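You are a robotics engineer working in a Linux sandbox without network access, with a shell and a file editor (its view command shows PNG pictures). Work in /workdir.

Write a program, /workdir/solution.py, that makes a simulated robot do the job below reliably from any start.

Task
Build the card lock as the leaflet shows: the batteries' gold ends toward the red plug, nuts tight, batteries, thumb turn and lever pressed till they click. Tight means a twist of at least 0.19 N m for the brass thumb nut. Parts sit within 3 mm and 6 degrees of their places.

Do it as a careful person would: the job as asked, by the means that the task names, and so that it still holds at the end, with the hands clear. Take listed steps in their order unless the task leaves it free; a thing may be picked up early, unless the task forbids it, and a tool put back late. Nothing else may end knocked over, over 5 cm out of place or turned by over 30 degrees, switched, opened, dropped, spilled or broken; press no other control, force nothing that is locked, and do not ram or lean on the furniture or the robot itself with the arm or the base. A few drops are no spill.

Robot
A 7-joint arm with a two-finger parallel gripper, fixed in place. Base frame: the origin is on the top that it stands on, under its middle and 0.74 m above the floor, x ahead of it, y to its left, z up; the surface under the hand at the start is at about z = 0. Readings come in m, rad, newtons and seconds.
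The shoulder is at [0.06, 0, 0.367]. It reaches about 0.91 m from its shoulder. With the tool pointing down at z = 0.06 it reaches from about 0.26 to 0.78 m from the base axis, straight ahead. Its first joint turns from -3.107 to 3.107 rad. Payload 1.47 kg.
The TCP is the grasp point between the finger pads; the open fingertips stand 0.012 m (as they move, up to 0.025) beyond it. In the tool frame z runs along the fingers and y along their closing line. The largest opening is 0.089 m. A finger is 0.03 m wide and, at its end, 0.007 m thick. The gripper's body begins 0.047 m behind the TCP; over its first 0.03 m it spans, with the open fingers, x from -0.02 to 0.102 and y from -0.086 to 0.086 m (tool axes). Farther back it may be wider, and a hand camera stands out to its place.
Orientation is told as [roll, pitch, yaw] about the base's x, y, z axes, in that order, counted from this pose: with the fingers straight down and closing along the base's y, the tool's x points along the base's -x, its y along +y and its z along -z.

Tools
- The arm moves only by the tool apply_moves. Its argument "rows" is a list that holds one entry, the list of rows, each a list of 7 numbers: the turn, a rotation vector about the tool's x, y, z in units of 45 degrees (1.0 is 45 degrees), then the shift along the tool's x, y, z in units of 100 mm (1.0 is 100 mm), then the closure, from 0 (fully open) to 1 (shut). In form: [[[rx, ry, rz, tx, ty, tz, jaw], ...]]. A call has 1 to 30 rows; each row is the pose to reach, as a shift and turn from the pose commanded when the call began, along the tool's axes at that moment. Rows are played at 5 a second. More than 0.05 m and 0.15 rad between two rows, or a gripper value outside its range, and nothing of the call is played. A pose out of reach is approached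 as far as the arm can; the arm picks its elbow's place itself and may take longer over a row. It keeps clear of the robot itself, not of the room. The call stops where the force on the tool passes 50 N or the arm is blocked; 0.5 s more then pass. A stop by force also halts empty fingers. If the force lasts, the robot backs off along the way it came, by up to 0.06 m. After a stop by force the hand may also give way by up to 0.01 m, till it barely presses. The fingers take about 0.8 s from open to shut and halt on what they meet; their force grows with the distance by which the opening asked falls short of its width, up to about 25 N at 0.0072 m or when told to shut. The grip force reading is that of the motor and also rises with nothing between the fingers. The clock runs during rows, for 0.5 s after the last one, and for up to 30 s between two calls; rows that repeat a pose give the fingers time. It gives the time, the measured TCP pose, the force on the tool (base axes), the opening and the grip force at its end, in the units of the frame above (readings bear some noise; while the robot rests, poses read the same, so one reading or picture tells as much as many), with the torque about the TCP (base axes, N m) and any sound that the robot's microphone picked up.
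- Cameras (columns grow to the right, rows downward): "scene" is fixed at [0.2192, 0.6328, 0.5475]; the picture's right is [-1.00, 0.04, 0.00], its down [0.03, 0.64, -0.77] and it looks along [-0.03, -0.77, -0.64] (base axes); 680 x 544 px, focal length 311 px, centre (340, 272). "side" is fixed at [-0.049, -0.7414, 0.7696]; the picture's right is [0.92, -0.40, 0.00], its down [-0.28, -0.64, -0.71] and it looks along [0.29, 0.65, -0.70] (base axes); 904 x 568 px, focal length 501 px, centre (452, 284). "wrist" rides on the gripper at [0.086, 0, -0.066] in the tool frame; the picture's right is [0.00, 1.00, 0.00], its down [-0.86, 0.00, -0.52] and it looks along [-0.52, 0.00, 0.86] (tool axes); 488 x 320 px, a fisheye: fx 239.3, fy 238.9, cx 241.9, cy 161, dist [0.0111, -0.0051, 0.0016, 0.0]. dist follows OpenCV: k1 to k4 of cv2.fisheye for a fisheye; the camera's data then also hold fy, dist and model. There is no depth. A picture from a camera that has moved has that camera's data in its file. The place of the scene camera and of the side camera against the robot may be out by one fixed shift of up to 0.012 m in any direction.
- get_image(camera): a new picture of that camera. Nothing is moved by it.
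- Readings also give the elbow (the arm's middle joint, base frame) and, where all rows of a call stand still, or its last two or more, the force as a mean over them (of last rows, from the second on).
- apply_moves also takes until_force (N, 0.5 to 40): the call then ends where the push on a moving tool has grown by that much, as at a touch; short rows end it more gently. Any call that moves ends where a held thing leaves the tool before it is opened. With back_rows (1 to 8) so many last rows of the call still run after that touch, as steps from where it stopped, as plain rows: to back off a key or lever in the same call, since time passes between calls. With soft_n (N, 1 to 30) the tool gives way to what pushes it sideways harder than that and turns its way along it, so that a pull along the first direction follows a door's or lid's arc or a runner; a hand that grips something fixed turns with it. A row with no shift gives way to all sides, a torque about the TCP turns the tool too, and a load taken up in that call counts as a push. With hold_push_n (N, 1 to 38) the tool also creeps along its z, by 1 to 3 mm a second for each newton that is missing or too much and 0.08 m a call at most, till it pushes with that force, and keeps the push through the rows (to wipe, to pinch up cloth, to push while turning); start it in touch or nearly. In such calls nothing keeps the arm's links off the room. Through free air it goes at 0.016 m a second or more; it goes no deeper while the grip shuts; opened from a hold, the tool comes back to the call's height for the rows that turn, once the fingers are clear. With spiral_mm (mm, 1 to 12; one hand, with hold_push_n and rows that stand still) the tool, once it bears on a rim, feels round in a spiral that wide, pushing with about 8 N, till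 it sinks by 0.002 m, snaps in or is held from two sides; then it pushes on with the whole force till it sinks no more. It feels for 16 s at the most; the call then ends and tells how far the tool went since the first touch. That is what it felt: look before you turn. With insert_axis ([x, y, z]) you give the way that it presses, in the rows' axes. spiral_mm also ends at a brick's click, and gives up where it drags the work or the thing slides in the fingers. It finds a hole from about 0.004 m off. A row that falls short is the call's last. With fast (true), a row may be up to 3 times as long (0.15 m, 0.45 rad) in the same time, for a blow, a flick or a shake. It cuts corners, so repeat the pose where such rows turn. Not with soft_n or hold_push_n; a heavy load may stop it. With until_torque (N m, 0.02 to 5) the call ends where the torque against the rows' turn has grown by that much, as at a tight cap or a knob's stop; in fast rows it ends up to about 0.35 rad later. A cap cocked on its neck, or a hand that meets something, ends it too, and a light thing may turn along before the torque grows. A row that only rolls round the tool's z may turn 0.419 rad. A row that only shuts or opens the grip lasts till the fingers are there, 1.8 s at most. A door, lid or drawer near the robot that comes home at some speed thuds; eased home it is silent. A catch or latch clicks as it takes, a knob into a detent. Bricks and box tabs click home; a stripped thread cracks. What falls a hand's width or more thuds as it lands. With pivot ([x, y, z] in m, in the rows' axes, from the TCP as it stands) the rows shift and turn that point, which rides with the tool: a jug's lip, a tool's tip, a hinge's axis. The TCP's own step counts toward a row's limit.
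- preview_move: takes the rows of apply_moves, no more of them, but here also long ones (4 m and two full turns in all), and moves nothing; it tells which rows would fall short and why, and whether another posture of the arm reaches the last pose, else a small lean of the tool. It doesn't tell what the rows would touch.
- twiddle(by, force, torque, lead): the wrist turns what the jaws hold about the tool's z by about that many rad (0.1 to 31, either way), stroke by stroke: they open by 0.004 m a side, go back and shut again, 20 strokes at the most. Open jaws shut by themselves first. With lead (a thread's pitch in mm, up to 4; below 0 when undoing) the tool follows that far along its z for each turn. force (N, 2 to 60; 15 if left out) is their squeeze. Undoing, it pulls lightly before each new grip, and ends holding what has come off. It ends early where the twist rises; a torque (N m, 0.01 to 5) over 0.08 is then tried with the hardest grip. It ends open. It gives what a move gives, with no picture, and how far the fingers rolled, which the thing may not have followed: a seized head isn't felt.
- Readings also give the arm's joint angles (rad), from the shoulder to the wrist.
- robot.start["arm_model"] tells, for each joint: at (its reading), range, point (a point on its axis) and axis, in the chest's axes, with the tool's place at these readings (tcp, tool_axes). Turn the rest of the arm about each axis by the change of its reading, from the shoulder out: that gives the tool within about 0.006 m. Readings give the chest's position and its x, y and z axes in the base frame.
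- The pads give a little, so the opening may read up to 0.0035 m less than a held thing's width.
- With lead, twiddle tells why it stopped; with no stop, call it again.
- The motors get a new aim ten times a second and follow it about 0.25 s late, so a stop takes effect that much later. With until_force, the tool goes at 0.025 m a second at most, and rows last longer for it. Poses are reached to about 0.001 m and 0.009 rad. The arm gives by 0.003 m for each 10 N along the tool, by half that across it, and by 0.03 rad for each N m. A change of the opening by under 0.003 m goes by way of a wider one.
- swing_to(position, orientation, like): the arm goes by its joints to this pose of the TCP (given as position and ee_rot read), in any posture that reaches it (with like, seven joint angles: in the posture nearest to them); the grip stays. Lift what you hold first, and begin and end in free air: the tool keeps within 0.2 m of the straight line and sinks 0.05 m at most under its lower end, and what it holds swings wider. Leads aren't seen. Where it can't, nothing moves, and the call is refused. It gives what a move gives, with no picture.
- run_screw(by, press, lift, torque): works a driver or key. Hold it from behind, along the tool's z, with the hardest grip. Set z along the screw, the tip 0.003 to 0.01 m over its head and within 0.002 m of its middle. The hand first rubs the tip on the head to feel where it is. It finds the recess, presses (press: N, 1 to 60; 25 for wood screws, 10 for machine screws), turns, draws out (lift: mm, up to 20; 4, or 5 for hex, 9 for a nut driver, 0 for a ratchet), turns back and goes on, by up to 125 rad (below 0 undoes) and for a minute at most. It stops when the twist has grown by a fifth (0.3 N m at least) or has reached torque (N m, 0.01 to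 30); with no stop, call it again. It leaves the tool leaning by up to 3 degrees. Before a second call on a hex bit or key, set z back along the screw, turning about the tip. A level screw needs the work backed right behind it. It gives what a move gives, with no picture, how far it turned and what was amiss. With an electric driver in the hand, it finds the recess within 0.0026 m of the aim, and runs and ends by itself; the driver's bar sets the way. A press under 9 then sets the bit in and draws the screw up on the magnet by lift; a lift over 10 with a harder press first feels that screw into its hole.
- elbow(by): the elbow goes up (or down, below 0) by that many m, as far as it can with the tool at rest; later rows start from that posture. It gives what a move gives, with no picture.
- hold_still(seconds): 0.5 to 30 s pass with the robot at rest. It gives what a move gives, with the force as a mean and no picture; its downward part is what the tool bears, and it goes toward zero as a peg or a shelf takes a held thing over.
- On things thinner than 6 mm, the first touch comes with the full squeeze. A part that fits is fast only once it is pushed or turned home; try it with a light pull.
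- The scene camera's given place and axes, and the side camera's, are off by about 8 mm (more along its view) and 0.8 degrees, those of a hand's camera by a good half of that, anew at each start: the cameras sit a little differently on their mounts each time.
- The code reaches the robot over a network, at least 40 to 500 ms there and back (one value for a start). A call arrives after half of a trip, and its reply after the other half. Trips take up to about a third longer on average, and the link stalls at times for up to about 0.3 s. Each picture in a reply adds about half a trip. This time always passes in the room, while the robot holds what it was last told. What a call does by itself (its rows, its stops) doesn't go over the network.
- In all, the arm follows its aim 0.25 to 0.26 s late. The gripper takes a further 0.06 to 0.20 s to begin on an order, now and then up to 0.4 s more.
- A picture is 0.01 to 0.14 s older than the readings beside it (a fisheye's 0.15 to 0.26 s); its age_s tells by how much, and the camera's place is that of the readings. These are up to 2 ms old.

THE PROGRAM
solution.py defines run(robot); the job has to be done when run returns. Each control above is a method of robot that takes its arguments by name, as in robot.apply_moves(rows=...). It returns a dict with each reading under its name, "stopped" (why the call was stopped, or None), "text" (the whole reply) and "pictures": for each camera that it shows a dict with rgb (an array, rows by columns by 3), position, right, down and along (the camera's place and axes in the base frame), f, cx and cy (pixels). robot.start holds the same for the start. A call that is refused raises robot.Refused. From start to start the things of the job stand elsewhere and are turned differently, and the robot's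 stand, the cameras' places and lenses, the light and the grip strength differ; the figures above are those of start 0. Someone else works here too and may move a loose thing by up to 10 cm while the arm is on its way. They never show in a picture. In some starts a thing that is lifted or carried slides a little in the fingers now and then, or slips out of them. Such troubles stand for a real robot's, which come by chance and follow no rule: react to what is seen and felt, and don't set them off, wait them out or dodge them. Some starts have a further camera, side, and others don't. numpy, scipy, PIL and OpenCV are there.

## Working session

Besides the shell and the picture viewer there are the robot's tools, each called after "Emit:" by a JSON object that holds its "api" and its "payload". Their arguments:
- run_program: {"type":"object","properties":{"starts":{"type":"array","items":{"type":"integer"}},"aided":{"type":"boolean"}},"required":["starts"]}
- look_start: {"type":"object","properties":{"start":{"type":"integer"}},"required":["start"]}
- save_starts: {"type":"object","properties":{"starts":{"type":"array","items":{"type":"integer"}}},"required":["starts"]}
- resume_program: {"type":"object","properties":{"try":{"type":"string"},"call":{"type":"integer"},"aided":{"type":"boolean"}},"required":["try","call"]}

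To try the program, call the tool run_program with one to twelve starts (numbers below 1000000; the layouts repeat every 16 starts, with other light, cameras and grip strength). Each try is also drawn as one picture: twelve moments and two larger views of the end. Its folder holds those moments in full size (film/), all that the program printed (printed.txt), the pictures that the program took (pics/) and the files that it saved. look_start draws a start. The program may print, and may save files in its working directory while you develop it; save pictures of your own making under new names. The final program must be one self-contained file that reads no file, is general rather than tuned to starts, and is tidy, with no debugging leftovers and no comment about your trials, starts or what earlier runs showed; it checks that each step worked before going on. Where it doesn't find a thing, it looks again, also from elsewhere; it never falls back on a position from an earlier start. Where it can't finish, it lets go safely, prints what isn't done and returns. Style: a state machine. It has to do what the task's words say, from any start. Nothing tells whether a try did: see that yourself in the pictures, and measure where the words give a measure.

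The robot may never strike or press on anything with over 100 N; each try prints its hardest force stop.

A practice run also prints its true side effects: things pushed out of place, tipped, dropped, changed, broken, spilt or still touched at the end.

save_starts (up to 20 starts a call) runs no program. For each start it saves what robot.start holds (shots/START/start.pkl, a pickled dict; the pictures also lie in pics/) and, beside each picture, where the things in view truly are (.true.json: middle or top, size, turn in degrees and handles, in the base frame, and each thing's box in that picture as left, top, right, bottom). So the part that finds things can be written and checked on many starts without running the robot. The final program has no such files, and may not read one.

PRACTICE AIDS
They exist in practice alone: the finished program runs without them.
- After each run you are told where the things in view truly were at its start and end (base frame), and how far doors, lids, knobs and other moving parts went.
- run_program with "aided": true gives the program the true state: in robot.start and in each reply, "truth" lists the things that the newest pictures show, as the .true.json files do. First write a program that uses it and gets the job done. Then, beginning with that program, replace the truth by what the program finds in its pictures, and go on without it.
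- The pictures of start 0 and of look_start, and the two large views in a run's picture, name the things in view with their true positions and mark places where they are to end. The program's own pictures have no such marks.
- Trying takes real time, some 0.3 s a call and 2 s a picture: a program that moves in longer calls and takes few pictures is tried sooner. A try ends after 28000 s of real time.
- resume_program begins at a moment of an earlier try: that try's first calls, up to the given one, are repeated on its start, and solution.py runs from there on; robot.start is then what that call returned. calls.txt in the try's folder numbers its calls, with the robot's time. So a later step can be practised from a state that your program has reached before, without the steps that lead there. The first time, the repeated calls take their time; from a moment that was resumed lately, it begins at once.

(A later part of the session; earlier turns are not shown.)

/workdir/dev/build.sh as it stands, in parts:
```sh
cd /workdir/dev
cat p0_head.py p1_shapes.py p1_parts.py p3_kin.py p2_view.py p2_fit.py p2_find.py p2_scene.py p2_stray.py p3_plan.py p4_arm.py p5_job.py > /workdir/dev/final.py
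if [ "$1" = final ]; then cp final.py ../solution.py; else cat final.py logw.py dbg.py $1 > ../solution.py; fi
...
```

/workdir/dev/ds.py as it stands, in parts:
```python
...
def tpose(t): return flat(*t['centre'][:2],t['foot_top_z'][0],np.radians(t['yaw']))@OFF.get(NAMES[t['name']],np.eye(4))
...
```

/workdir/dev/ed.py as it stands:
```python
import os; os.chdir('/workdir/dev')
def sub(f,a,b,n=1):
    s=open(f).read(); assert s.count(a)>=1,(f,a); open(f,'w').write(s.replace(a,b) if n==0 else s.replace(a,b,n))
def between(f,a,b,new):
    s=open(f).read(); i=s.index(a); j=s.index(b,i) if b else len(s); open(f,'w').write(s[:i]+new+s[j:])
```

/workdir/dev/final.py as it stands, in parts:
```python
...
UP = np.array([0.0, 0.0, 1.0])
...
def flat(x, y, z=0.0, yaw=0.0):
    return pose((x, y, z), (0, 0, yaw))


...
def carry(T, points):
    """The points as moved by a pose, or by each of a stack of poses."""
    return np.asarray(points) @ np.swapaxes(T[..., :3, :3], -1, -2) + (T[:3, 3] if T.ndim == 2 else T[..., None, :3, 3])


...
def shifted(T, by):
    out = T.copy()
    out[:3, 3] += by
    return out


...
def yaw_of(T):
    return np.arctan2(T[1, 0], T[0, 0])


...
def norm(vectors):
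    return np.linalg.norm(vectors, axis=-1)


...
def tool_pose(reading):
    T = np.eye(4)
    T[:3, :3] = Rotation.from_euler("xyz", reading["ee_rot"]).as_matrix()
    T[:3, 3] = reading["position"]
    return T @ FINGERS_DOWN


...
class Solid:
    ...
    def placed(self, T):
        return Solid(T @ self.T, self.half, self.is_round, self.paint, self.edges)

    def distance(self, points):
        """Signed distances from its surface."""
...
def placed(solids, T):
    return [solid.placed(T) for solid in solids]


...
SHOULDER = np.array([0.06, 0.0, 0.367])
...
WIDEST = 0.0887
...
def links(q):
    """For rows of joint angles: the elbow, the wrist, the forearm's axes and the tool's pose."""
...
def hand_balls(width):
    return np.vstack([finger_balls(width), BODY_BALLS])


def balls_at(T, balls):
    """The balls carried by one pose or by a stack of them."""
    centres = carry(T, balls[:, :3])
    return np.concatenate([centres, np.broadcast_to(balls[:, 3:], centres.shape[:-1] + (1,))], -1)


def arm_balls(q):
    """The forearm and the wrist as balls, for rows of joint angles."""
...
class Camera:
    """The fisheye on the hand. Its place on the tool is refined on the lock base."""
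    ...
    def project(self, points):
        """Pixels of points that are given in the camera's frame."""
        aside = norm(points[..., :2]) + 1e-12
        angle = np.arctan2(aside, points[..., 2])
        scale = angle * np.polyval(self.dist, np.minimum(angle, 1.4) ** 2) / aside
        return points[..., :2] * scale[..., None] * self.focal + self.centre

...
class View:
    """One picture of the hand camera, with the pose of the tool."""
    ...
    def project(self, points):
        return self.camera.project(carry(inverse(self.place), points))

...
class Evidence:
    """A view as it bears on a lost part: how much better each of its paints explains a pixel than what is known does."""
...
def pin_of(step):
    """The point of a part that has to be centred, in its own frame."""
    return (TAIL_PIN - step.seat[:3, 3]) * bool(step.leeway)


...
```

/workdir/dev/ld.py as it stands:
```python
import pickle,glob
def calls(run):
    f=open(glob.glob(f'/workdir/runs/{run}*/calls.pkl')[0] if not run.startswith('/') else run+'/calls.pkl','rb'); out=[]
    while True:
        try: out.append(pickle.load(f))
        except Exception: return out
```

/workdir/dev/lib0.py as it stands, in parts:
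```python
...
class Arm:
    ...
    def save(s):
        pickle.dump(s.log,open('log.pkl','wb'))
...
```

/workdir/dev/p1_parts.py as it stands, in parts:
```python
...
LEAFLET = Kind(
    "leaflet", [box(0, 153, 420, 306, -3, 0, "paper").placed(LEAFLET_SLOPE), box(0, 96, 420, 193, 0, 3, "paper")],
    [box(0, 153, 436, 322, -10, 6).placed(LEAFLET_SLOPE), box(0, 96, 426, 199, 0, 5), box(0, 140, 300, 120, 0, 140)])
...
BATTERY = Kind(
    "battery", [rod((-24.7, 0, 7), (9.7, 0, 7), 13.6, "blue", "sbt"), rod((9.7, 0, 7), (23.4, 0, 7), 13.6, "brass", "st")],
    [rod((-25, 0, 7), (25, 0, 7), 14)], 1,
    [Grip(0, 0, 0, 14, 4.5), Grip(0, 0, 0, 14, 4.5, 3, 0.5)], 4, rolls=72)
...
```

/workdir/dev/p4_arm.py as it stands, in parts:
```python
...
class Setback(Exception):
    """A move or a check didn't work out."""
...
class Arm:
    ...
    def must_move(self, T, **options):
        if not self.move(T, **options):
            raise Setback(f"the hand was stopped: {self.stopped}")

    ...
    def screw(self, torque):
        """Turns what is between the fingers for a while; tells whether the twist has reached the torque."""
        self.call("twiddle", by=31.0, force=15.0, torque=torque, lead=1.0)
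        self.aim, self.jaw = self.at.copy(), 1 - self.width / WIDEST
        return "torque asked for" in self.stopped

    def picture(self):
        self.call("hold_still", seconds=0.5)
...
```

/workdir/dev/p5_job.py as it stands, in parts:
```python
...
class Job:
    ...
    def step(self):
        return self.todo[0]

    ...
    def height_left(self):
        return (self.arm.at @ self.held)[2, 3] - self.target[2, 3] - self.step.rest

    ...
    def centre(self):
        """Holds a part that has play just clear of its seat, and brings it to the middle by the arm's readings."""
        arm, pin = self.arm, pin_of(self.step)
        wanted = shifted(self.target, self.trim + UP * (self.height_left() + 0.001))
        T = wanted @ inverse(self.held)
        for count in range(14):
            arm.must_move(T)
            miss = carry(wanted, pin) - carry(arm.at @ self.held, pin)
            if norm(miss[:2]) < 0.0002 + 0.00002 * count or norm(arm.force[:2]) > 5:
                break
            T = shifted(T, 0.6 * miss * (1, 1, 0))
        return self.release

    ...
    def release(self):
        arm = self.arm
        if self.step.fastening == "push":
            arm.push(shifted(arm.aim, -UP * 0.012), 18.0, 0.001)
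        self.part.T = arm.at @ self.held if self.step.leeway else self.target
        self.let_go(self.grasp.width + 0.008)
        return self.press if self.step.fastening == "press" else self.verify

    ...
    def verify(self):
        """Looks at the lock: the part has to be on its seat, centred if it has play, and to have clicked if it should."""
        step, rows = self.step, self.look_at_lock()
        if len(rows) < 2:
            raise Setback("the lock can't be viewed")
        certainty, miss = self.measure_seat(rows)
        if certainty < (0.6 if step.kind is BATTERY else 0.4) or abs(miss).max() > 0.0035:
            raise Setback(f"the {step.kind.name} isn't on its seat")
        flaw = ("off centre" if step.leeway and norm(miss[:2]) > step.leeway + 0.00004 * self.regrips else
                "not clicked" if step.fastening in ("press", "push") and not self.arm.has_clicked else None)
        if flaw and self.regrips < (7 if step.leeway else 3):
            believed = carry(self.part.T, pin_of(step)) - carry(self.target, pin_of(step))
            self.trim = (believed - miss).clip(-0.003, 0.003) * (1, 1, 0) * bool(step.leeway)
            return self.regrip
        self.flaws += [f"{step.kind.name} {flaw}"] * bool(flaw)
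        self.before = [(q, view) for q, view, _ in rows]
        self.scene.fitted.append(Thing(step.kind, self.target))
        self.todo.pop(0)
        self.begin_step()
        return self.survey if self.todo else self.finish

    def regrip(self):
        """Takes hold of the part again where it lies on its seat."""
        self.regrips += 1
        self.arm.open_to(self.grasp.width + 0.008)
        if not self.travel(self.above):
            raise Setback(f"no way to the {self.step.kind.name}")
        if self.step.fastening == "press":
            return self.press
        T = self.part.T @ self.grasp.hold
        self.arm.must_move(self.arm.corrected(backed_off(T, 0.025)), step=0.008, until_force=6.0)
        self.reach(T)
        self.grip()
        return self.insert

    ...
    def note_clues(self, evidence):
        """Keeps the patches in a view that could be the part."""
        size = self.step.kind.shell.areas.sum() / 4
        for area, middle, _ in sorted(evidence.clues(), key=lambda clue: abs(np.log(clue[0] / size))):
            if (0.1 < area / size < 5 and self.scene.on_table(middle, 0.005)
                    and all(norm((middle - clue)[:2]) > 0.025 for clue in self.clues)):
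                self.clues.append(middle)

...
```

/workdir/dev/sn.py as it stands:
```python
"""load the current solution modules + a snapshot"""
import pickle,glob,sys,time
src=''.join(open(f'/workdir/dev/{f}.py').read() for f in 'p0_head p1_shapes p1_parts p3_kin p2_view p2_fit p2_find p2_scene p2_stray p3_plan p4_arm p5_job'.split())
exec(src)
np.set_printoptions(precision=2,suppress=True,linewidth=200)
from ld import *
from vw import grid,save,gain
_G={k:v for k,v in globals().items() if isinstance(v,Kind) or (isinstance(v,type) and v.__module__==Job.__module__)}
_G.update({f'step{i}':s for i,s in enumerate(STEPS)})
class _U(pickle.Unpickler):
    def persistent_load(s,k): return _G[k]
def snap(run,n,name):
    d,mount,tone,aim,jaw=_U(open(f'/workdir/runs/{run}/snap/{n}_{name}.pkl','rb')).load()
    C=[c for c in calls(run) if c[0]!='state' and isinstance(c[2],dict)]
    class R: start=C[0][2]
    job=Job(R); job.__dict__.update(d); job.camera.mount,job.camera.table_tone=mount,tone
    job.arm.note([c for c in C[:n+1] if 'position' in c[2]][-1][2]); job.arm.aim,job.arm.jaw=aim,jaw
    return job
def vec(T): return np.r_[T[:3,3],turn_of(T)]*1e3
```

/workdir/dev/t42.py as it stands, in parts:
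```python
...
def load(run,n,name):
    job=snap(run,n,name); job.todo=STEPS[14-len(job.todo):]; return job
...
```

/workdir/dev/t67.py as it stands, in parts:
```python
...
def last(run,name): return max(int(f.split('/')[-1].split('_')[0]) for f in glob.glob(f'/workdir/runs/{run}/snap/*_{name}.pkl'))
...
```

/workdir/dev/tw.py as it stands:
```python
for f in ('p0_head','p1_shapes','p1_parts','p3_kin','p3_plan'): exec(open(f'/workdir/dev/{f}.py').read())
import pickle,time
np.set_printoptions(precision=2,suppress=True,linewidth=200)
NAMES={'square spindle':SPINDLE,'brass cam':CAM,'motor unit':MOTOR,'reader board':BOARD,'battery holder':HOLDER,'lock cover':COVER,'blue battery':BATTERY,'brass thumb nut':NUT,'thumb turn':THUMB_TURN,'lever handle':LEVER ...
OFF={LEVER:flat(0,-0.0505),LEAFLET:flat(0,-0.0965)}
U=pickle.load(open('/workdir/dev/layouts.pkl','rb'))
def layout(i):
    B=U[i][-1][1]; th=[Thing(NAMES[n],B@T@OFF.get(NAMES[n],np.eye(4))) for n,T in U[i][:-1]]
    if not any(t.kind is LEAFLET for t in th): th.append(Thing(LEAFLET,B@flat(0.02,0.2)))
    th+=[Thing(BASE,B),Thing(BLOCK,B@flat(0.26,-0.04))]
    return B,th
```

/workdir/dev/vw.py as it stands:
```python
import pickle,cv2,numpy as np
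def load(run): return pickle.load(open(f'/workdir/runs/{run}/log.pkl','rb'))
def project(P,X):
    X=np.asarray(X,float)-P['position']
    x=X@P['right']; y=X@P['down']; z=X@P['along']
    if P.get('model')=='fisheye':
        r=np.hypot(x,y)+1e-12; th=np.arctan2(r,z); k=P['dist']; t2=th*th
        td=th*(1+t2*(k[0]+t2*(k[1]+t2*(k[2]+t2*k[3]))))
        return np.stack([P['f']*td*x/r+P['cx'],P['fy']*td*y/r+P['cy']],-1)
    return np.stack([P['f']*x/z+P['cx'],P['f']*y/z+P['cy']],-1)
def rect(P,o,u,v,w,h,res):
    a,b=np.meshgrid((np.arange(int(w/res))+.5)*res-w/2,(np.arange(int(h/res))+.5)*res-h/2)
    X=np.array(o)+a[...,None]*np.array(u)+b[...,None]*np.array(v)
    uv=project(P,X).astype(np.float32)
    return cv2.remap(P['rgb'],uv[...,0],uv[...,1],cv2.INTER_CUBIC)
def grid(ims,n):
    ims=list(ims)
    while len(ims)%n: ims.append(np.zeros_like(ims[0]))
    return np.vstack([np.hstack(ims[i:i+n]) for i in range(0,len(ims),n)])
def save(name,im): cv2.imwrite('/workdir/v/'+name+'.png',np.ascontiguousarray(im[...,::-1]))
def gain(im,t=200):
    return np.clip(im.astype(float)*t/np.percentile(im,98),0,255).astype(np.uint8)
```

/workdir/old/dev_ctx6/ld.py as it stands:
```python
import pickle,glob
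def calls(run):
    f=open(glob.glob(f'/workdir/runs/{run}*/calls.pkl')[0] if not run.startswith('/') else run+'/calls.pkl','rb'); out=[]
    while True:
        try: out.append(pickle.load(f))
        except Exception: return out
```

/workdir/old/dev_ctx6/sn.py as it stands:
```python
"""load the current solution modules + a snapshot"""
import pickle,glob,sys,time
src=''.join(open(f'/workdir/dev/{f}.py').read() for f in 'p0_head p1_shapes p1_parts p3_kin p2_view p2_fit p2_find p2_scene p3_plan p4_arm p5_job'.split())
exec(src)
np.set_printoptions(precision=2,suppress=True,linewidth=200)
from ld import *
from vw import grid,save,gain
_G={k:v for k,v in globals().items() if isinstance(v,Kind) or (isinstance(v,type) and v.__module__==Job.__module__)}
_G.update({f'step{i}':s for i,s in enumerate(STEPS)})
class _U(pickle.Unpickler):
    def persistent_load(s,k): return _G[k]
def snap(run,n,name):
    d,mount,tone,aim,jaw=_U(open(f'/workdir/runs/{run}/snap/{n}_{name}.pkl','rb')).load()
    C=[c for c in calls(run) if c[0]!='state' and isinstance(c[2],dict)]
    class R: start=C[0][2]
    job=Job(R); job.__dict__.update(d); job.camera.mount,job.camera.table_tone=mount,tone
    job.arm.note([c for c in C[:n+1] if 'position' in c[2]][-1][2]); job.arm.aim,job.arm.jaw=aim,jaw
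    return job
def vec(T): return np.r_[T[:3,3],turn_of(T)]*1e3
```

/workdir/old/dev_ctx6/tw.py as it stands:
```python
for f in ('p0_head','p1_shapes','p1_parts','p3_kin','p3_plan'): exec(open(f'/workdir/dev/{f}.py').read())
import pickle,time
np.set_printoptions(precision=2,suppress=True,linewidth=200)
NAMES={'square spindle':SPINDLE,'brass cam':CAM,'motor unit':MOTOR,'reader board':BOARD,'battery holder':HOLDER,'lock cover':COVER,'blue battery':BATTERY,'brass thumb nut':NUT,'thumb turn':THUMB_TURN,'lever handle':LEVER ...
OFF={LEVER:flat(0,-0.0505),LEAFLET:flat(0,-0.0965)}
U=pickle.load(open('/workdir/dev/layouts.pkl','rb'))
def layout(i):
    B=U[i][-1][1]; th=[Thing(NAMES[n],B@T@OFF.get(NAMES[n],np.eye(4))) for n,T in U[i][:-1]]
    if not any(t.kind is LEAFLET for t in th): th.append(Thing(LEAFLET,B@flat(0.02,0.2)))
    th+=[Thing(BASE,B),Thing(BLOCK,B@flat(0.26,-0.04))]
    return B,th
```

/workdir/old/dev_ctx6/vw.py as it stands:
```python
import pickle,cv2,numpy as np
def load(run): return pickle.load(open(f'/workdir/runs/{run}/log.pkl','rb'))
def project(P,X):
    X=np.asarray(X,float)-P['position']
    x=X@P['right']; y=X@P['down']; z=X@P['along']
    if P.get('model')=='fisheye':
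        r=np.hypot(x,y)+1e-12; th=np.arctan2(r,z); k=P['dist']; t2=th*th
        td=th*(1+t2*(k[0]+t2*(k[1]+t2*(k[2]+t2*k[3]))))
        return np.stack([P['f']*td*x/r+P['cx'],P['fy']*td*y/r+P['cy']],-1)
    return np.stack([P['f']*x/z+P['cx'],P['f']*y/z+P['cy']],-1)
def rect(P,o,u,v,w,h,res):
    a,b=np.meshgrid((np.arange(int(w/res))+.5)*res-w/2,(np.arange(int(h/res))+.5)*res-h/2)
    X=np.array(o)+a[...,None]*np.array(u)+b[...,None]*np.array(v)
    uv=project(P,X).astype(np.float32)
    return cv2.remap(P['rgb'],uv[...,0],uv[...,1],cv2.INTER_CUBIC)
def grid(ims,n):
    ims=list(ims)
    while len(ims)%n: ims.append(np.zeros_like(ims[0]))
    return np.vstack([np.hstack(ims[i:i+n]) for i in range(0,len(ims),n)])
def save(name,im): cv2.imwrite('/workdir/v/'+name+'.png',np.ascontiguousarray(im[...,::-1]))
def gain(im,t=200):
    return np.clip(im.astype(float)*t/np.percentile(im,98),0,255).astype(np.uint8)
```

```bash
cd /workdir/dev; cat >> ld.py <<'E'
def light(run,limit=10**9):
    """calls without pictures (little memory); index = call number"""
    f=open(glob.glob(f'/workdir/runs/{run}*/calls.pkl')[0],'rb'); out=[]
    while len(out)<limit:
        try: c=pickle.load(f)
        except Exception: break
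        if c[0]!='state' and isinstance(c[2],dict): c[2]['pictures']=bool(c[2].get('pictures')); out.append(c)
    return out
E
cat > t81.py <<'E'
exec(open('/workdir/dev/sn.py').read())
for run,hits in (('026_start70',(53,)),('026_start65',(107,148,178))):
    C=light(run,200)
    L=[(n,t) for n,c in enumerate(C) for t in c[2].get('truth') or [] if t['name']=='leaflet' and c[2]['pictures']]
    for hit in hits:
        m,t=[(n,t) for n,t in L if n<hit][-1]; T=flat(*t['centre'][:2],0,np.radians(t['yaw']))@flat(0,-.0965); H=placed(LEAFLET.hull,T); print(run,'window',m,hit)
        for n in range(m+1,hit+1):
            c=C[n]; r=c[2]
            if c[0] in('swing_to','apply_moves'):
                p=[x[2] for x in C[:n] if 'position' in x[2]][-1]; q=np.array(r['joint angles']); qs=np.linspace(p['joint angles'],q,20)
                mv=np.concatenate([balls_at(links(qs)[3],hand_balls(r['grip_width'])),arm_balls(qs)],1)
                d=np.min([s.distance(mv[...,:3])-mv[...,3] for s in H],0); i=np.unravel_index(d.argmin(),d.shape)
                if c[0]=='swing_to' or d.min()<.05: print('  ',n,c[0][:5],c[3][0],f'dt{r["time"]-p["time"]:.1f}',(np.array(r['position'])*1e3).round(),q,'gap',round(d.min()*1e3),i[0],i[1]-mv.shape[1],r['ft_force'])
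E
timeout 200 python3 t81.py
```

```text
026_start70 window 47 53
   48 swing survey dt4.5 [451. 258. 153.] [ 0.55  0.2   0.03  2.51 -0.04  0.14  0.03] gap 66 9 -9 [1.1, -0.1, 0.4]
   52 swing choose dt3.0 [542.  79. 250.] [ 0.05  0.03  0.12  2.32 -0.01  0.57  0.05] gap 69 19 -41 [-0.2, -0.3, -0.6]
   53 swing choose dt1.8 [ 461. -327.  160.] [-0.65  0.36 -0.03  2.12  0.02  0.59  0.11] gap -4 8 -31 [-0.6, 0.0, 0.5]
026_start65 window 105 107
   106 swing survey dt3.1 [ 442. -116.  264.] [-0.24 -0.26 -0.02  2.56 -0.15  0.68  1.09] gap 101 19 -31 [0.3, -0.7, 0.1]
   107 swing survey dt2.1 [ 568. -338.  220.] [-0.63  0.36  0.04  2.11 -0.01  0.17 -0.01] gap -8 19 -31 [-0.9, -0.6, -0.5]
026_start65 window 146 148
   147 swing survey dt2.2 [557. 147. 287.] [ 0.49  0.3  -0.05  1.78 -0.38  1.23 -1.03] gap 58 12 -60 [0.2, -0.8, 0.1]
   148 swing survey dt2.1 [ 356. -234.  230.] [-0.64 -0.33 -0.03  2.79 -0.02  0.38 -0.  ] gap -2 3 -52 [0.2, 1.0, 0.1]
026_start65 window 174 178
   175 swing survey dt5.3 [ 444. -228.  285.] [-0.47 -0.14 -0.06  2.38 -0.04  0.72 -1.11] gap 121 19 -9 [-0.3, -0.2, -0.2]
   176 swing survey dt2.2 [593.  92. 315.] [ 0.3   0.2  -0.1   1.84 -0.07  1.03 -2.22] gap 22 11 -52 [0.3, 0.5, 0.3]
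   177 swing survey dt1.1 [593.  91. 265.] [ 0.16  0.25  0.04  1.92 -0.12  0.91 -2.18] gap 11 19 -39 [0.4, 0.4, -0.6]
   178 swing survey dt1.1 [593.  91. 225.] [ 0.16  0.31  0.04  1.97 -0.13  0.81 -2.16] gap -9 19 -39 [-0.4, 1.4, 0.9]
```

```bash
cd /workdir; sed -n '/align nut/,/begin_hunt/p' runs/029_start68/log.txt | head -40 | cut -c1-250; echo; sed -n '/insert cover/,/survey nut/p' runs/029_start67/log.txt | sed 's/ r\[.*//' | grep -v "survey\|insert" | awk '/^#.*centre/{n=0} {print}' | grep -B2 -A3 "release\|seat" | cut -c1-110 | head -70
```

```text
#509 align nut t899 r862
    inhand [-0.1  0.4  0.3] tilt 0
#511 lower nut t900 r864
#513 insert nut t903 r867
    #514 t906 z108.2 F[ 1.  0. -4.] w23.5 d[ 0.5 -0.1  6.2] r[-1. -4. -4.] TOUCH 
#514 tighten nut t906 r869
    #515 t927 z118.1 F[-1. -1. -0.] w0.0 d[-4.4  0.6 16.1] r[    4.    -8. -2271.] the grip shut on nothing {'fingers rolled': 5.411, 'strokes': 2}
    #516 t929 z113.9 F[-9. -1. 27.] w0.0 d[-5.   0.7 11.9] r[    2.    -9. -2273.]  
    #517 t931 z115.0 F[ 0.  0. -1.] w0.0 d[-7.4 -0.1 13. ] r[    4.    -8. -2271.] the jaws are shut, and hold nothing {'fingers rolled': 0.0, 'strokes': 0}
    #518 t933 z113.7 F[-14.  -0.  33.] w0.0 d[-7.3  0.1 11.7] r[    4.    -8. -2273.]  
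    #519 t936 z114.1 F[ 0. -0.  1.] w0.0 d[-9.7 -0.8 12.1] r[    4.    -8. -2271.] the jaws are shut, and hold nothing {'fingers rolled': 0.0, 'strokes': 0}
    #520 t937 z113.8 F[-9. -2. 27.] w0.0 d[-9.8 -0.8 11.8] r[    6.   -12. -2273.]  
    #521 t940 z113.8 F[-0.  1.  0.] w0.0 d[-13.   -1.5  11.8] r[    4.    -8. -2271.] the jaws are shut, and hold nothing {'fingers rolled': 0.0, 'strokes': 0}
    #522 t941 z113.8 F[-8.  3. 24.] w0.0 d[-12.3  -1.9  11.8] r[   10.    -7. -2270.]  
    #523 t944 z114.0 F[-0.  1.  0.] w0.0 d[-14.8  -2.6  12. ] r[    4.    -8. -2271.] the jaws are shut, and hold nothing {'fingers rolled': 0.0, 'strokes': 0}
    #524 t945 z113.7 F[-13.  -2.  30.] w0.0 d[-15.   -2.7  11.7] r[    7.   -13. -2273.]  
    #525 t947 z113.6 F[ 0. -0.  0.] w36.9 d[-15.1  -2.6  11.6] r[    9.   -13. -2273.]  
    #526 t949 z116.3 F[0. 0. 1.] w36.9  
    #527 t950 z156.2 F[0. 0. 0.] w36.9  
  SETBACK the nut doesn't get tight
#527 recover nut t950 r899
#529 begin_hunt nut t954 r902
#565 align nut t1020 r963
    inhand [ 0.4 -0.1  0.7] tilt 0
#567 lower nut t1021 r966
#569 insert nut t1024 r969
    #570 t1027 z108.2 F[ 2.  2. -2.] w23.1 d[ 0.2 -1.   6.3] r[ 1. -2. -2.] TOUCH 
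#570 tighten nut t1027 r971
    #571 t1088 z105.9 F[ 1. -0. -1.] w35.6 d[0.  0.1 4. ] r[ -14.    0. 2613.]  {'fingers rolled': 19.373, 'strokes': 7}
    #572 t1089 z107.2 F[-0.  0. -0.] w35.6 d[0.1 0.2 5.3] r[ -14.    0. 2613.]  
    #573 t1166 z103.4 F[0. 0. 0.] w35.6 d[ 0.2 -0.3  1.5] r[    7.   -24. -2683.] the twist at the wrist rose to the torque asked for {'fingers rolled': 18.239, 'strokes': 8}
#573 release nut t1166 r1089
    #574 t1167 z112.9 F[ 0. -0.  0.] w35.6  
    #575 t1168 z153.4 F[-0. -0. -0.] w35.6  
#575 verify nut t1168 r1091
    seat 1.06 [ 0.43  0.14 -0.06] click False
    cover [-0.3   0.23]
#585 survey nut t1183 r1103
#585 choose nut t1183 r1103
#587 approach nut t1196 r1113

    #883 t1587 z77.2 F[-1. -0. -2.] w60.0 d[-0.1  0.4  0.6]
    #884 t1588 z77.8 F[ 1.  0. -3.] w60.0 d[ 0.1 -0.2  1.2]
#884 release cover t1588 r1521
    #885 t1590 z77.8 F[0. 0. 0.] w68.4 d[ 0.1 -0.2  1.2]
    #886 t1591 z88.3 F[0. 0. 0.] w68.4  
    #887 t1592 z127.9 F[-0. -0.  0.] w68.4  
#887 verify cover t1592 r1523
    seat 1.07 [1.07 0.56 0.  ] click False
#897 regrip cover t1602 r1531
    #898 t1606 z202.9 F[-0. -0.  1.] w68.5  
    #899 t1609 z136.5 F[-0. -0.  1.] w68.5  
--
#904 centre cover t1617 r1539
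    #905 t1618 z77.9 F[0. 0. 1.] w60.1 d[-0.9 -0.2  1.7]
#905 release cover t1618 r1540
    #906 t1620 z78.9 F[ 0. -0. -1.] w68.5 d[-0.9 -0.3  2.7]
    #907 t1621 z88.1 F[-1.  1.  0.] w68.5  
    #908 t1622 z128.8 F[-0. -1.  1.] w68.5  
#908 verify cover t1622 r1542
    seat 1.04 [-0.8  -0.52  0.  ] click False
#918 regrip cover t1634 r1552
    #919 t1638 z194.6 F[-1.  1. -0.] w68.2  
    #920 t1640 z136.7 F[ 0. -1.  1.] w68.2  
--
    #938 t1664 z79.4 F[-0.  0. -3.] w60.2 d[-1.   0.2  2.3]
    #939 t1665 z79.4 F[ 0.  0. -2.] w60.2 d[-1.   0.2  2.3]
#939 release cover t1665 r1578
    #940 t1666 z80.8 F[0. 0. 0.] w68.5 d[-0.4  0.8  3.7]
    #941 t1667 z90.0 F[ 0.  0. -0.] w68.5  
    #942 t1668 z129.8 F[0. 1. 0.] w68.5  
#942 verify cover t1668 r1581
    seat 1.05 [-0.42  1.28  0.  ] click False
#952 regrip cover t1679 r1592
    #953 t1682 z202.6 F[ 0.  0. -0.] w68.5  
    #954 t1685 z136.4 F[-0. -0.  0.] w68.5  
--
    #960 t1695 z80.1 F[ 1.  0. -2.] w60.1 d[-0.8 -1.   3. ]
    #961 t1696 z80.2 F[ 1.  0. -1.] w60.1 d[-0.7 -0.9  3.1]
#961 release cover t1696 r1604
    #962 t1698 z80.2 F[ 0.  0. -0.] w68.8 d[-0.7 -0.9  3.1]
    #963 t1699 z90.8 F[ 1. -0. -0.] w68.8  
    #964 t1700 z130.4 F[-0.  0.  1.] w68.8  
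#964 verify cover t1700 r1606
    seat 1.05 [-0.33 -0.83  0.  ] click False
#974 regrip cover t1711 r1617
    #975 t1714 z194.7 F[-0. -0.  0.] w68.2  
    #976 t1717 z136.8 F[-0. -1.  0.] w68.9  
--
    #984 t1729 z80.3 F[ 0. -0.  0.] w59.8 d[-0.6 -0.5  3.6]
    #985 t1730 z80.4 F[-1.  0.  1.] w59.8 d[-0.5 -0.3  3.7]
#985 release cover t1730 r1632
    #986 t1732 z81.6 F[ 0.  0. -1.] w68.4 d[-0.6 -0.3  4.9]
    #987 t1733 z90.9 F[ 0. -0.  0.] w68.8  
    #988 t1734 z130.6 F[0. 0. 1.] w68.8  
#988 verify cover t1734 r1635
    seat 1.07 [-0.12 -0.02  0.  ] click False
```

```bash
cd /workdir; sed -n '/#918 regrip/,/#942 verify/p' runs/029_start67/log.txt | cut -c1-110; sed -n '/insert cover/,/survey nut/p' runs/029_start69/log.txt | grep -v "z1[0-9][0-9]\|z[289][0-9]\." | awk '{print $1,$3,$4,$5,$6,$7,$8,$9,$10,$11,$12,$13,$14,$15}' | grep -B1 -A1 "cover" | grep -v "^--" | cut -c1-90
```

```text
#918 regrip cover t1634 r1552
    #919 t1638 z194.6 F[-1.  1. -0.] w68.2  
    #920 t1640 z136.7 F[ 0. -1.  1.] w68.2  
    #921 t1643 z104.6 F[-0. -0.  0.] w68.2  
    #922 t1645 z82.1 F[ 0.  0. -1.] w68.2  
    #923 t1646 z78.8 F[-0.  1. -1.] w68.2  
    #924 t1648 z78.9 F[-0. -0. -0.] w60.2  
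#924 insert cover t1648 r1562
    #925 t1649 z78.9 F[-1.  1.  3.] w60.2 d[-0.8 -0.5  1.8] r[-0. -2. -0.] TOUCH 
#925 centre cover t1649 r1563
    #926 t1650 z79.0 F[-0.  0. -2.] w60.2 d[-0.7  0.1  1.9] r[-0.  0. -0.]  
    #927 t1651 z79.2 F[-0. -1. -3.] w60.2 d[0.3 0.2 2.1] r[-0.  0. -0.]  
    #928 t1652 z79.2 F[ 0.  0. -2.] w60.2 d[0.2 1.2 2.1] r[-0.  0. -0.]  
    #929 t1654 z79.5 F[-0. -0. -2.] w60.2 d[ 0.2 -0.   2.4] r[-0.  0. -0.]  
    #930 t1655 z79.5 F[-0. -1. -3.] w60.2 d[ 0.2 -0.   2.4] r[-0.  0. -0.]  
    #931 t1656 z79.5 F[-0. -0. -3.] w60.2 d[ 0.2 -0.   2.4] r[-0.  0. -0.]  
    #932 t1657 z79.5 F[-0.  0. -2.] w60.2 d[ 0.2 -0.   2.4] r[-0.  0. -0.]  
    #933 t1658 z79.5 F[ 1. -0. -2.] w60.2 d[ 0.2 -0.   2.4] r[-0.  0. -0.]  
    #934 t1659 z79.7 F[ 0.  1. -4.] w60.2 d[-1.   0.2  2.6] r[-0.  0. -0.]  
    #935 t1660 z79.1 F[-0.  1. -3.] w60.2 d[-1.1  0.1  2. ] r[-0.  2.  2.]  
    #936 t1661 z79.0 F[ 0. -0. -2.] w60.2 d[0.4 0.1 1.9] r[-0.  0. -0.]  
    #937 t1662 z79.0 F[-1.  1. -2.] w60.2 d[0.4 0.1 1.9] r[-0.  0. -0.]  
    #938 t1664 z79.4 F[-0.  0. -3.] w60.2 d[-1.   0.2  2.3] r[-0.  0. -0.]  
    #939 t1665 z79.4 F[ 0.  0. -2.] w60.2 d[-1.   0.2  2.3] r[-0.  0. -0.]  
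#939 release cover t1665 r1578
    #940 t1666 z80.8 F[0. 0. 0.] w68.5 d[-0.4  0.8  3.7] r[-0.  0. -0.]  
    #941 t1667 z90.0 F[ 0.  0. -0.] w68.5  
    #942 t1668 z129.8 F[0. 1. 0.] w68.5  
#942 verify cover t1668 r1581
#584 cover t1070 r1001          
#586 z76.9 F[ 0. -0. -3.] w60.1 d[ 0.8 -0.6 0.4] r[-2. 3. -5.]
#586 cover t1079 r1009          
#587 z78.0 F[-0. -1. -2.] w60.1 d[-0.1 0. 1.5] r[-5. -4. 3.]  
#592 z78.9 F[ 0. 0. -2.] w60.1 d[-0.3 -0.2 2.4] r[-5. -4. 3.] 
#592 cover t1086 r1016          
#593 z78.9 F[ 0. 0. -1.] w68.3 d[-0.3 -0.1 2.4] r[-5. -4. 3.] 
#595 cover t1091 r1018          
seat [-0.85 0.32 0. ] click False       
#605 cover t1104 r1029          
#606 z200.8 F[-0. -1. 0.] w68.3        
#611 z79.6 F[-1. 1. 0.] w59.9        
#611 cover t1121 r1038          
#612 z79.3 F[-0. -0. 0.] w59.9 d[-0.2 0. 2. ] r[-6. 2. 5.] TOUCH
#612 cover t1122 r1039          
#613 z79.0 F[-0. -1. -0.] w59.9 d[1. 0. 1.7] r[-2. -4. 3.]  
#618 z79.9 F[ 1. -1. 0.] w59.9 d[ 0.8 -0.7 2.6] r[ 0. -7.
#621 cover t1134 r1051          
#624 cover t1139 r1054          
seat [0.44 0.26 0. ] click False       
#634 cover t1153 r1070          
#635 z201.9 F[ 0. -1. -0.] w68.2       
#640 cover t1170 r1080          
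#641 z79.0 F[-2. -1. 2.] w59.8 d[ 0.5 -0.7 2.2] r[ 4. -9. -2.]
#641 cover t1171 r1081          
#651 cover t1184 r1094          
#654 cover t1188 r1096          
seat [ 0.2 -0.69 0. ] click False      
#664 cover t1202 r1107          
#665 z201.5 F[0. 1. 0.] w68.4        
#670 cover t1220 r1114          
#671 z79.8 F[ 1. -0. 1.] w60.0 d[-0.3 -0.5 2.6] r[-5. 4. 0.] TOUCH
#671 cover t1221 r1115          
#672 z79.7 F[ 0. -0. -0.] w60.0 d[-0.1 0.3 2.5] r[2. 2. 0.] 
#674 z79.7 F[-0. 1. -0.] w60.0 d[-0. 0.2 2.5] r[2. 0. 0.]  
#674 cover t1224 r1119          
#675 z79.7 F[0. 0. 0.] w68.7 d[ 0.1 -0.2 2.5] r[2. 2. 0.] 
#677 cover t1229 r1121          
seat [ 0.03 -0.38 0. ] click False      
```

```bash
cd /workdir/dev; cat > t82.py <<'E'
exec(open('/workdir/dev/sn.py').read())
import os
C=light('029_start68'); print(C[515][2]['text'][:700])
for run in sorted(os.listdir('/workdir/runs')):
    if run[:3] not in('026','029') or not os.path.exists(f'/workdir/runs/{run}/calls.pkl'): continue
    C=light(run); out=[]
    for n,c in enumerate(C):
        if c[0]=='twiddle' and c[2]['strokes']:
            p,r=C[n-1][2],c[2]
            if 'position' not in p: continue
            d=(np.array(r['position'])-p['position'])*1e3
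            if C[n-1][3][0]!='tighten': out.append(f"\n   q{np.array(p['joint angles'])} r{norm(np.array(p['position'][:2])-(.06,0))*1e3:.0f}")
            out.append(f"{r['strokes']}:{r['fingers rolled']:.0f} xy{norm(d[:2]):.1f} z{d[2]:.1f}"+(' T' if 'torque asked' in (r['stopped'] or '') else ' '+(r['stopped'] or '')[:30]))
    print(run,' | '.join(out))
E
timeout 400 python3 t82.py
```

```text
time: 926.8
position: [0.2726, -0.0049, 0.1181]
ee_rot: [0.007, 0.002, -2.794]
ft_force: [-0.8, -0.6, -0.1]
mean force: [-0.07, 0.07, 0.05]
wrist_torque: [0.01, 0.02, 0.0]
grip_width: 0.0
grip_force: 17.0
joint angles: [0.243, -0.375, -0.436, 3.138, -0.449, 0.377, -0.093]
elbow: [0.0058, -0.0352, 0.6562]
chest position: [0.0, -0.0, 0.367]
chest axes: [[1.0, 0.0, 0.0], [0.0, 1.0, 0.0], [0.0, 0.0, 1.0]]
fingers rolled: 5.411
strokes: 2
stopped: the grip shut on nothing
026_start64 
   q[ 0.08 -0.2   0.44  3.06  0.32  0.28  1.77] r235 | 6:17 xy0.8 z-3.5  | 6:15 xy0.1 z-3.3  | 4:6 xy0.1 z-0.7 T | 
   q[-0.79 -0.04  0.06  2.89 -0.    0.29  2.15] r289 | 7:19 xy0.9 z-4.8  | 8:18 xy1.0 z-4.0 T
026_start65 
   q[ 0.73 -0.41 -1.11  3.07 -0.98  0.45 -2.03] r215 | 7:21 xy1.2 z-2.4  | 8:17 xy0.4 z-3.3 T | 
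   q[-0.87  0.15 -0.06  2.63  0.03  0.35  2.44] r364 | 6:16 xy0.8 z-2.5  | 6:16 xy0.6 z-2.5  | 4:6 xy0.2 z-0.7 T
026_start66 
026_start67 
   q[ 0.41 -0.32 -0.93  3.07 -0.78  0.37 -2.11] r223 | 7:21 xy0.1 z-2.4  | 8:17 xy1.0 z-2.6 T | 
   q[-1.03  0.26  0.01  2.51  0.02  0.36  2.37] r402 | 7:20 xy4.7 z2.3  | 7:19 xy1.6 z1.2  | 7:19 xy1.9 z0.7  | 7:19 xy1.8 z2.4  | 7:19 xy0.4 z2.5  | 7:12 xy0.8 z-0.4 
026_start68 
026_start69 
026_start70 
   q[ 0.72 -0.39 -1.08  3.07 -0.93  0.43 -1.8 ] r216 | 7:21 xy0.9 z-2.7  | 8:17 xy1.0 z-2.0 T | 
   q[-0.94  0.15  0.01  2.63  0.    0.36  2.47] r365 | 7:19 xy1.6 z-3.3  | 8:19 xy0.7 z-2.7 T
026_start72 
   q[-0.42 -0.18 -0.05  3.05 -0.02  0.27 -2.28] r241 | 7:20 xy0.3 z-3.2  | 6:17 xy0.3 z-3.2  | 3:2 xy0.2 z-0.1 T | 
   q[-1.1   0.35  0.03  2.32 -0.02  0.47 -2.1 ] r449 | 7:21 xy1.0 z-3.3  | 8:17 xy0.1 z-1.4 T
026_start73 
   q[ 1.74 -0.75 -1.45  2.99  1.86 -0.78 -2.15] r167 | 7:18 xy1.4 z-2.1  | 6:16 xy0.8 z-1.8  | 4:3 xy0.1 z-0.8 T | 
   q[-0.54  0.1  -0.48  2.73  0.13  0.34 -2.45] r336 | 7:21 xy0.7 z-2.5  | 8:17 xy1.1 z-3.2 T
026_start74 
   q[ 0.75 -0.41 -1.13  3.07 -1.    0.45 -1.22] r216 | 7:20 xy0.1 z-3.1  | 8:18 xy0.1 z-3.4 T | 
   q[-0.83  0.15 -0.1   2.63  0.05  0.35  1.9 ] r364 | 6:17 xy0.6 z-3.1  | 6:16 xy0.9 z-2.9  | 5:5 xy0.2 z-0.4 T
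026_start75 
   q[ 0.98  0.15 -0.04  2.63  0.02  0.36 -2.22] r364 | 7:21 xy0.1 z-4.3  | 6:15 xy0.8 z-3.4  | 3:1 xy1.4 z-0.6 T | 
   q[ 0.78 -0.39 -1.08  3.07 -0.95  0.43 -1.72] r216 | 7:21 xy0.5 z-3.2  | 8:17 xy0.1 z-3.0 T
026_start76 
   q[-0.17 -0.07 -0.05  2.93 -0.03  0.27 -2.02] r278 | 7:21 xy1.1 z-2.4  | 8:18 xy1.7 z-4.4 T | 
   q[-1.27 -0.09 -0.05  2.96 -0.01  0.27 -1.3 ] r270 | 7:20 xy0.4 z-3.3  | 8:18 xy1.0 z-5.4 T
029_start65 
029_start67 
   q[ 0.53 -0.37 -1.09  3.05 -0.91  0.42 -1.77] r223 | 7:21 xy0.9 z-3.6  | 8:17 xy1.1 z-2.6 T | 
   q[-1.02  0.24  0.01  2.49 -0.01  0.41  2.4 ] r405 | 6:17 xy0.3 z-2.0  | 7:19 xy0.6 z-3.9  | 3:3 xy0.5 z0.3 T
029_start68 
   q[ 0.73 -0.41 -1.11  3.07 -0.98  0.45 -2.02] r215 | 2:5 xy3.3 z9.9 the grip shut on nothing | 
   q[ 0.77 -0.42 -1.15  3.06 -0.99  0.46 -0.18] r217 | 7:19 xy1.1 z-2.3  | 8:18 xy0.2 z-3.8 T | 
   q[-0.85  0.15 -0.07  2.63  0.04  0.36  2.43] r364 | 7:19 xy1.0 z-3.8  | 9:19 xy0.9 z-2.4 T
029_start69 
   q[ 0.87 -0.34 -0.96  3.07 -0.84  0.38 -1.62] r220 | 7:21 xy0.5 z-4.6  | 8:17 xy0.9 z-4.2 T | 
   q[-0.79  0.06 -0.06  2.77  0.    0.31 -2.15] r325 | 7:21 xy0.8 z-3.2  | 8:18 xy0.5 z-1.6 T
```

```bash
cd /workdir/dev; cat > t83.py <<'E'
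exec(open('/workdir/dev/sn.py').read())
import os
for run in '026_start64 026_start65 026_start70 026_start73 026_start74 026_start75 029_start67 029_start68 029_start69'.split():
    C=light(run)
    for n,c in enumerate(C):
        if c[0]=='twiddle' and c[2]['strokes']:
            p,r=C[n-1][2],c[2]
            if norm(np.array(p['position'][:2])-(.06,0))<0.24: print(run[4:],n,np.array(p['joint angles']),'->',np.array(r['joint angles']),round(r['position'][2]*1e3),p.get("joints allow a turn about the tool's z of"))
print(C[0][2]['arm_model'])
E
timeout 400 python3 t83.py | cut -c1-900
```

```text
start64 515 [ 0.08 -0.2   0.44  3.06  0.32  0.28  1.77] -> [-0.13 -0.2   0.72  3.06  0.55  0.26  2.66] 103 [1.396, -5.76]
start64 516 [-0.13 -0.2   0.72  3.06  0.55  0.26  2.66] -> [-0.1  -0.17  0.68  3.07  0.49  0.21  2.37] 100 None
start64 517 [-0.1  -0.17  0.68  3.07  0.49  0.21  2.37] -> [-0.02 -0.16  0.56  3.06  0.37  0.22  1.75] 99 None
start65 708 [ 0.73 -0.41 -1.11  3.07 -0.98  0.45 -2.03] -> [-0.33 -0.26  0.45  3.12  0.45  0.28  2.48] 106 [5.934, -1.222]
start65 709 [-0.33 -0.26  0.45  3.12  0.45  0.28  2.48] -> [-0.06 -0.22  0.05  3.12  0.1   0.26  0.29] 102 None
start70 542 [ 0.72 -0.39 -1.08  3.07 -0.93  0.43 -1.8 ] -> [-0.35 -0.27  0.5   3.13  0.49  0.27  2.56] 105 [5.585, -1.396]
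start70 543 [-0.35 -0.27  0.5   3.13  0.49  0.27  2.56] -> [-0.13 -0.24  0.17  3.15  0.17  0.22  0.64] 103 None
start73 611 [ 1.74 -0.75 -1.45  2.99  1.86 -0.78 -2.15] -> [ 1.75 -0.2  -1.57  2.85  2.55 -0.35 -0.1 ] 108 [3.142, -0.873]
start73 612 [ 1.75 -0.2  -1.57  2.85  2.55 -0.35 -0.1 ] -> [ 1.73 -0.19 -1.55  2.86  2.55 -0.33 -0.08] 106 None
start73 613 [ 1.73 -0.19 -1.55  2.86  2.55 -0.33 -0.08] -> [ 1.72 -0.72 -1.45  3.    1.83 -0.73 -1.93] 106 None
start74 546 [ 0.75 -0.41 -1.13  3.07 -1.    0.45 -1.22] -> [-0.35 -0.26  0.5   3.12  0.43  0.27  2.61] 105 [5.061, -1.92]
start74 547 [-0.35 -0.26  0.5   3.12  0.43  0.27  2.61] -> [-0.18 -0.22  0.23  3.13  0.18  0.23  0.9 ] 101 None
start75 640 [ 0.78 -0.39 -1.08  3.07 -0.95  0.43 -1.72] -> [-0.29 -0.26  0.49  3.11  0.48  0.29  2.61] 105 [5.585, -1.571]
start75 641 [-0.29 -0.26  0.49  3.11  0.48  0.29  2.61] -> [-0.04 -0.22  0.12  3.13  0.13  0.24  0.48] 102 None
start67 1018 [ 0.53 -0.37 -1.09  3.05 -0.91  0.42 -1.77] -> [-0.53 -0.23  0.4   3.1   0.4   0.26  2.63] 105 [5.585, -1.571]
start67 1020 [-0.53 -0.24  0.4   3.1   0.4   0.27  2.63] -> [-0.27 -0.22  0.03  3.12  0.05  0.24  0.49] 104 [0.349, -6.283]
start68 515 [ 0.73 -0.41 -1.11  3.07 -0.98  0.45 -2.02] -> [ 0.24 -0.38 -0.44  3.14 -0.45  0.38 -0.09] 118 [5.934, -1.222]
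start68 571 [ 0.77 -0.42 -1.15  3.06 -0.99  0.46 -0.18] -> [-0.31 -0.26  0.43  3.12  0.43  0.29  2.57] 106 [4.014, -3.142]
start68 573 [-0.31 -0.27  0.43  3.12  0.43  0.29  2.57] -> [-0.25 -0.24  0.36  3.13  0.41  0.25  1.59] 103 [0.524, -6.283]
start69 707 [ 0.87 -0.34 -0.96  3.07 -0.84  0.38 -1.62] -> [-0.23 -0.24  0.61  3.1   0.49  0.28  2.62] 104 [5.411, -1.745]
start69 709 [-0.22 -0.26  0.61  3.1   0.49  0.3   2.61] -> [ 0.02 -0.21  0.25  3.1   0.22  0.26  0.78] 102 [0.0, -6.283]
{'at': [-0.95714, -0.50824, 0.08814, 2.51938, 0.04747, 1.12923, 2.24135], 'range': [[-3.05433, 3.05433], [-2.02458, 2.05949], [-3.05433, 3.05433], [-0.05236, 3.15905], [-3.05433, 3.05433], [-1.65806, 3.10669], [-3.05433, 3.05433]], 'point': [[0.06, 0.0, 0.0], [0.06, 0.0, 0.0], [-0.0221, 0.1166, 0.256], [0.008, 0.0819, 0.2814], [0.2238, -0.1844, 0.2051], [0.2238, -0.1844, 0.2051], [0.271, -0.2439, 0.1081]], 'axis': [[0.0, 0.0, 1.0], [0.8176, 0.5758, 0.0], [-0.2803, 0.3979, 0.8736], [0.7701, 0.6365, -0.0429], [0.5617, -0.7085, -0.4272], [0.7836, 0.6213, 0.0], [0.0001, 0.0, -1.0]], 'slides': [False, False, False, False, False, False, False], 'tcp': [0.271, -0.2439, -0.0417], 'tool_axes': [[-1.0, 0.0002, -0.0001], [0.0002, 1.0, 0.0], [0.0001, 0.0, -1.0]]}
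```

```bash
cd /workdir/dev; timeout 100 python3 - <<'E'
exec(open('/workdir/dev/tw.py').read())
for i in range(16):
    B,th=layout(i); print(i,(B[:2,3]*1e3).round(),round(np.degrees(yaw_of(B))),[round(norm((carry(B,(u,0,0))-SHOULDER)[:2])*1e3) for u in (-.143,.143)],end=' | ')
E
```

```text
0 [276. -50.] -90 [235, 290] | 1 [ 276. -150.] -90 [216, 364] | 2 [ 226. -200.] -90 [176, 381] | 3 [ 276. -200.] -90 [223, 405] | 4 [ 276. -150.] -90 [216, 364] | 5 [ 276. -100.] -90 [220, 325] | 6 [ 276. -150.] -90 [216, 364] | 7 [ 276. -200.] -90 [223, 405] | 8 [ 276. -250.] -90 [241, 448] | 9 [ 226. -150.] -90 [166, 337] | 10 [ 276. -150.] -90 [216, 364] | 11 [276. 150.] -90 [364, 216] | 12 [ 230. -159.] -135 [277, 270] | 13 [301. -89.] -135 [342, 236] | 14 [276. 150.] -90 [364, 216] | 15 [ 276. -150.] -90 [216, 364] | 
```

```bash
cd /workdir/dev; python3 - <<'E'
exec(open('/workdir/dev/ed.py').read())
sub('p4_arm.py','''        self.aim, self.jaw = self.at.copy(), 1 - self.width / WIDEST
''','''        self.aim, self.jaw = self.at.copy(), 1 - self.width / WIDEST
        if self.width < 0.015:
            raise Setback("the fingers lost what they were turning")
''')
sub('p5_job.py','''        for count in range(14):
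            arm.must_move(T)
            miss = carry(wanted, pin) - carry(arm.at @ self.held, pin)
            if norm(miss[:2]) < 0.0002 + 0.00002 * count or norm(arm.force[:2]) > 5:
                break
''','''        for tolerance in np.arange(0.0002, 0.001, 0.00003):
            arm.must_move(T)
            miss = carry(wanted, pin) - carry(arm.at @ self.held, pin)
            if norm(miss[:2]) < tolerance or norm(arm.force[:2]) > 5:
                break
''')
sub('p5_job.py','''        self.part.T = arm.at @ self.held if self.step.leeway else self.target
''','''        self.part.T = shifted(arm.at @ self.held, -UP * self.height_left()) if self.step.leeway else self.target
''')
sub('p5_job.py','''            believed = carry(self.part.T, pin_of(step)) - carry(self.target, pin_of(step))
            self.trim = (believed - miss).clip(-0.003, 0.003) * (1, 1, 0) * bool(step.leeway)
            return self.regrip
''','''            if step.leeway:
                self.adjust_trim(miss)
            return self.regrip
''')
sub('p5_job.py','''    def regrip(self):
''','''    def adjust_trim(self, miss):
        """Learns from a part that lies off its seat; less so along the closing line, where each grip centres it anew."""
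        pin, across = pin_of(self.step), (self.target @ self.grasp.hold)[:3, 1]
        change = (carry(self.part.T, pin) - carry(self.target, pin) - miss).clip(-0.003, 0.003) * (1, 1, 0) - self.trim
        self.trim += 0.9 * change - 0.45 * (change @ across) * across

    def regrip(self):
''')
E
cat > t84.py <<'E'
exec(open('/workdir/dev/t71.py').read().split("if __name__")[0])
def some_views(run,lo,hi):
    f=open(f'/workdir/runs/{run}/calls.pkl','rb'); c=pickle.load(f); cam=Camera(c[2]); last=c[2]; n=0; V=[]
    while n<hi:
        try: name,kw,r,tag,_=pickle.load(f)
        except Exception: break
        if name=='state': cam.mount,cam.table_tone=r['mount'],r['tone']; continue
        if not isinstance(r,dict): continue
        n+=1
        if 'position' in r: last=r
        if name=='get_image' and n>=lo:
            v=View(cam,r['pictures']['wrist']['rgb'],tool_pose(last),last['grip_width']); v.tag=tag; v.index=n
            v.truth=[(NAMES[t['name']],tpose(t),t) for t in r.get('truth') or [] if t['name'] in NAMES]; V.append(v)
    return V
if 't84' in sys.argv[0]:
    run='029_start65'; V=some_views(run,337,421); job=snap(run,367,'begin_hunt'); ims=[]; old=[v for v in V if v.tag[0]=='verify']
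    for v in V:
        if v.tag[0] in('hunt','begin_hunt'):
            e=Evidence(BATTERY,v,job.scene,min(old,key=lambda o:norm(o.eye-v.eye)) if v.tag[0]=='begin_hunt' else None); job.clues=[]; job.note_clues(e)
            im=np.ascontiguousarray(v.rgb).copy(); im[e.news&(e.depth>0)]=(255,0,255)
            for c in job.clues: cv2.circle(im,tuple(v.project(c).astype(int)),14,(0,255,0),2)
            print(v.index,v.tag[0],[(c*1e3).round() for c in job.clues]); ims.append(im)
    save('a',grid(ims[:12],3))
E
timeout 300 python3 t84.py | sed 's/array//g'
```

```text
372 begin_hunt []
375 begin_hunt []
378 begin_hunt []
390 hunt [([584.,  84.,   8.])]
393 hunt [([587.,  85.,   6.])]
396 hunt [([583.,  84.,   8.])]
400 hunt []
404 hunt [([584.,  84.,   7.])]
407 hunt [([587.,  86.,   5.])]
413 hunt []
420 hunt [([585.,  85.,   7.])]
```

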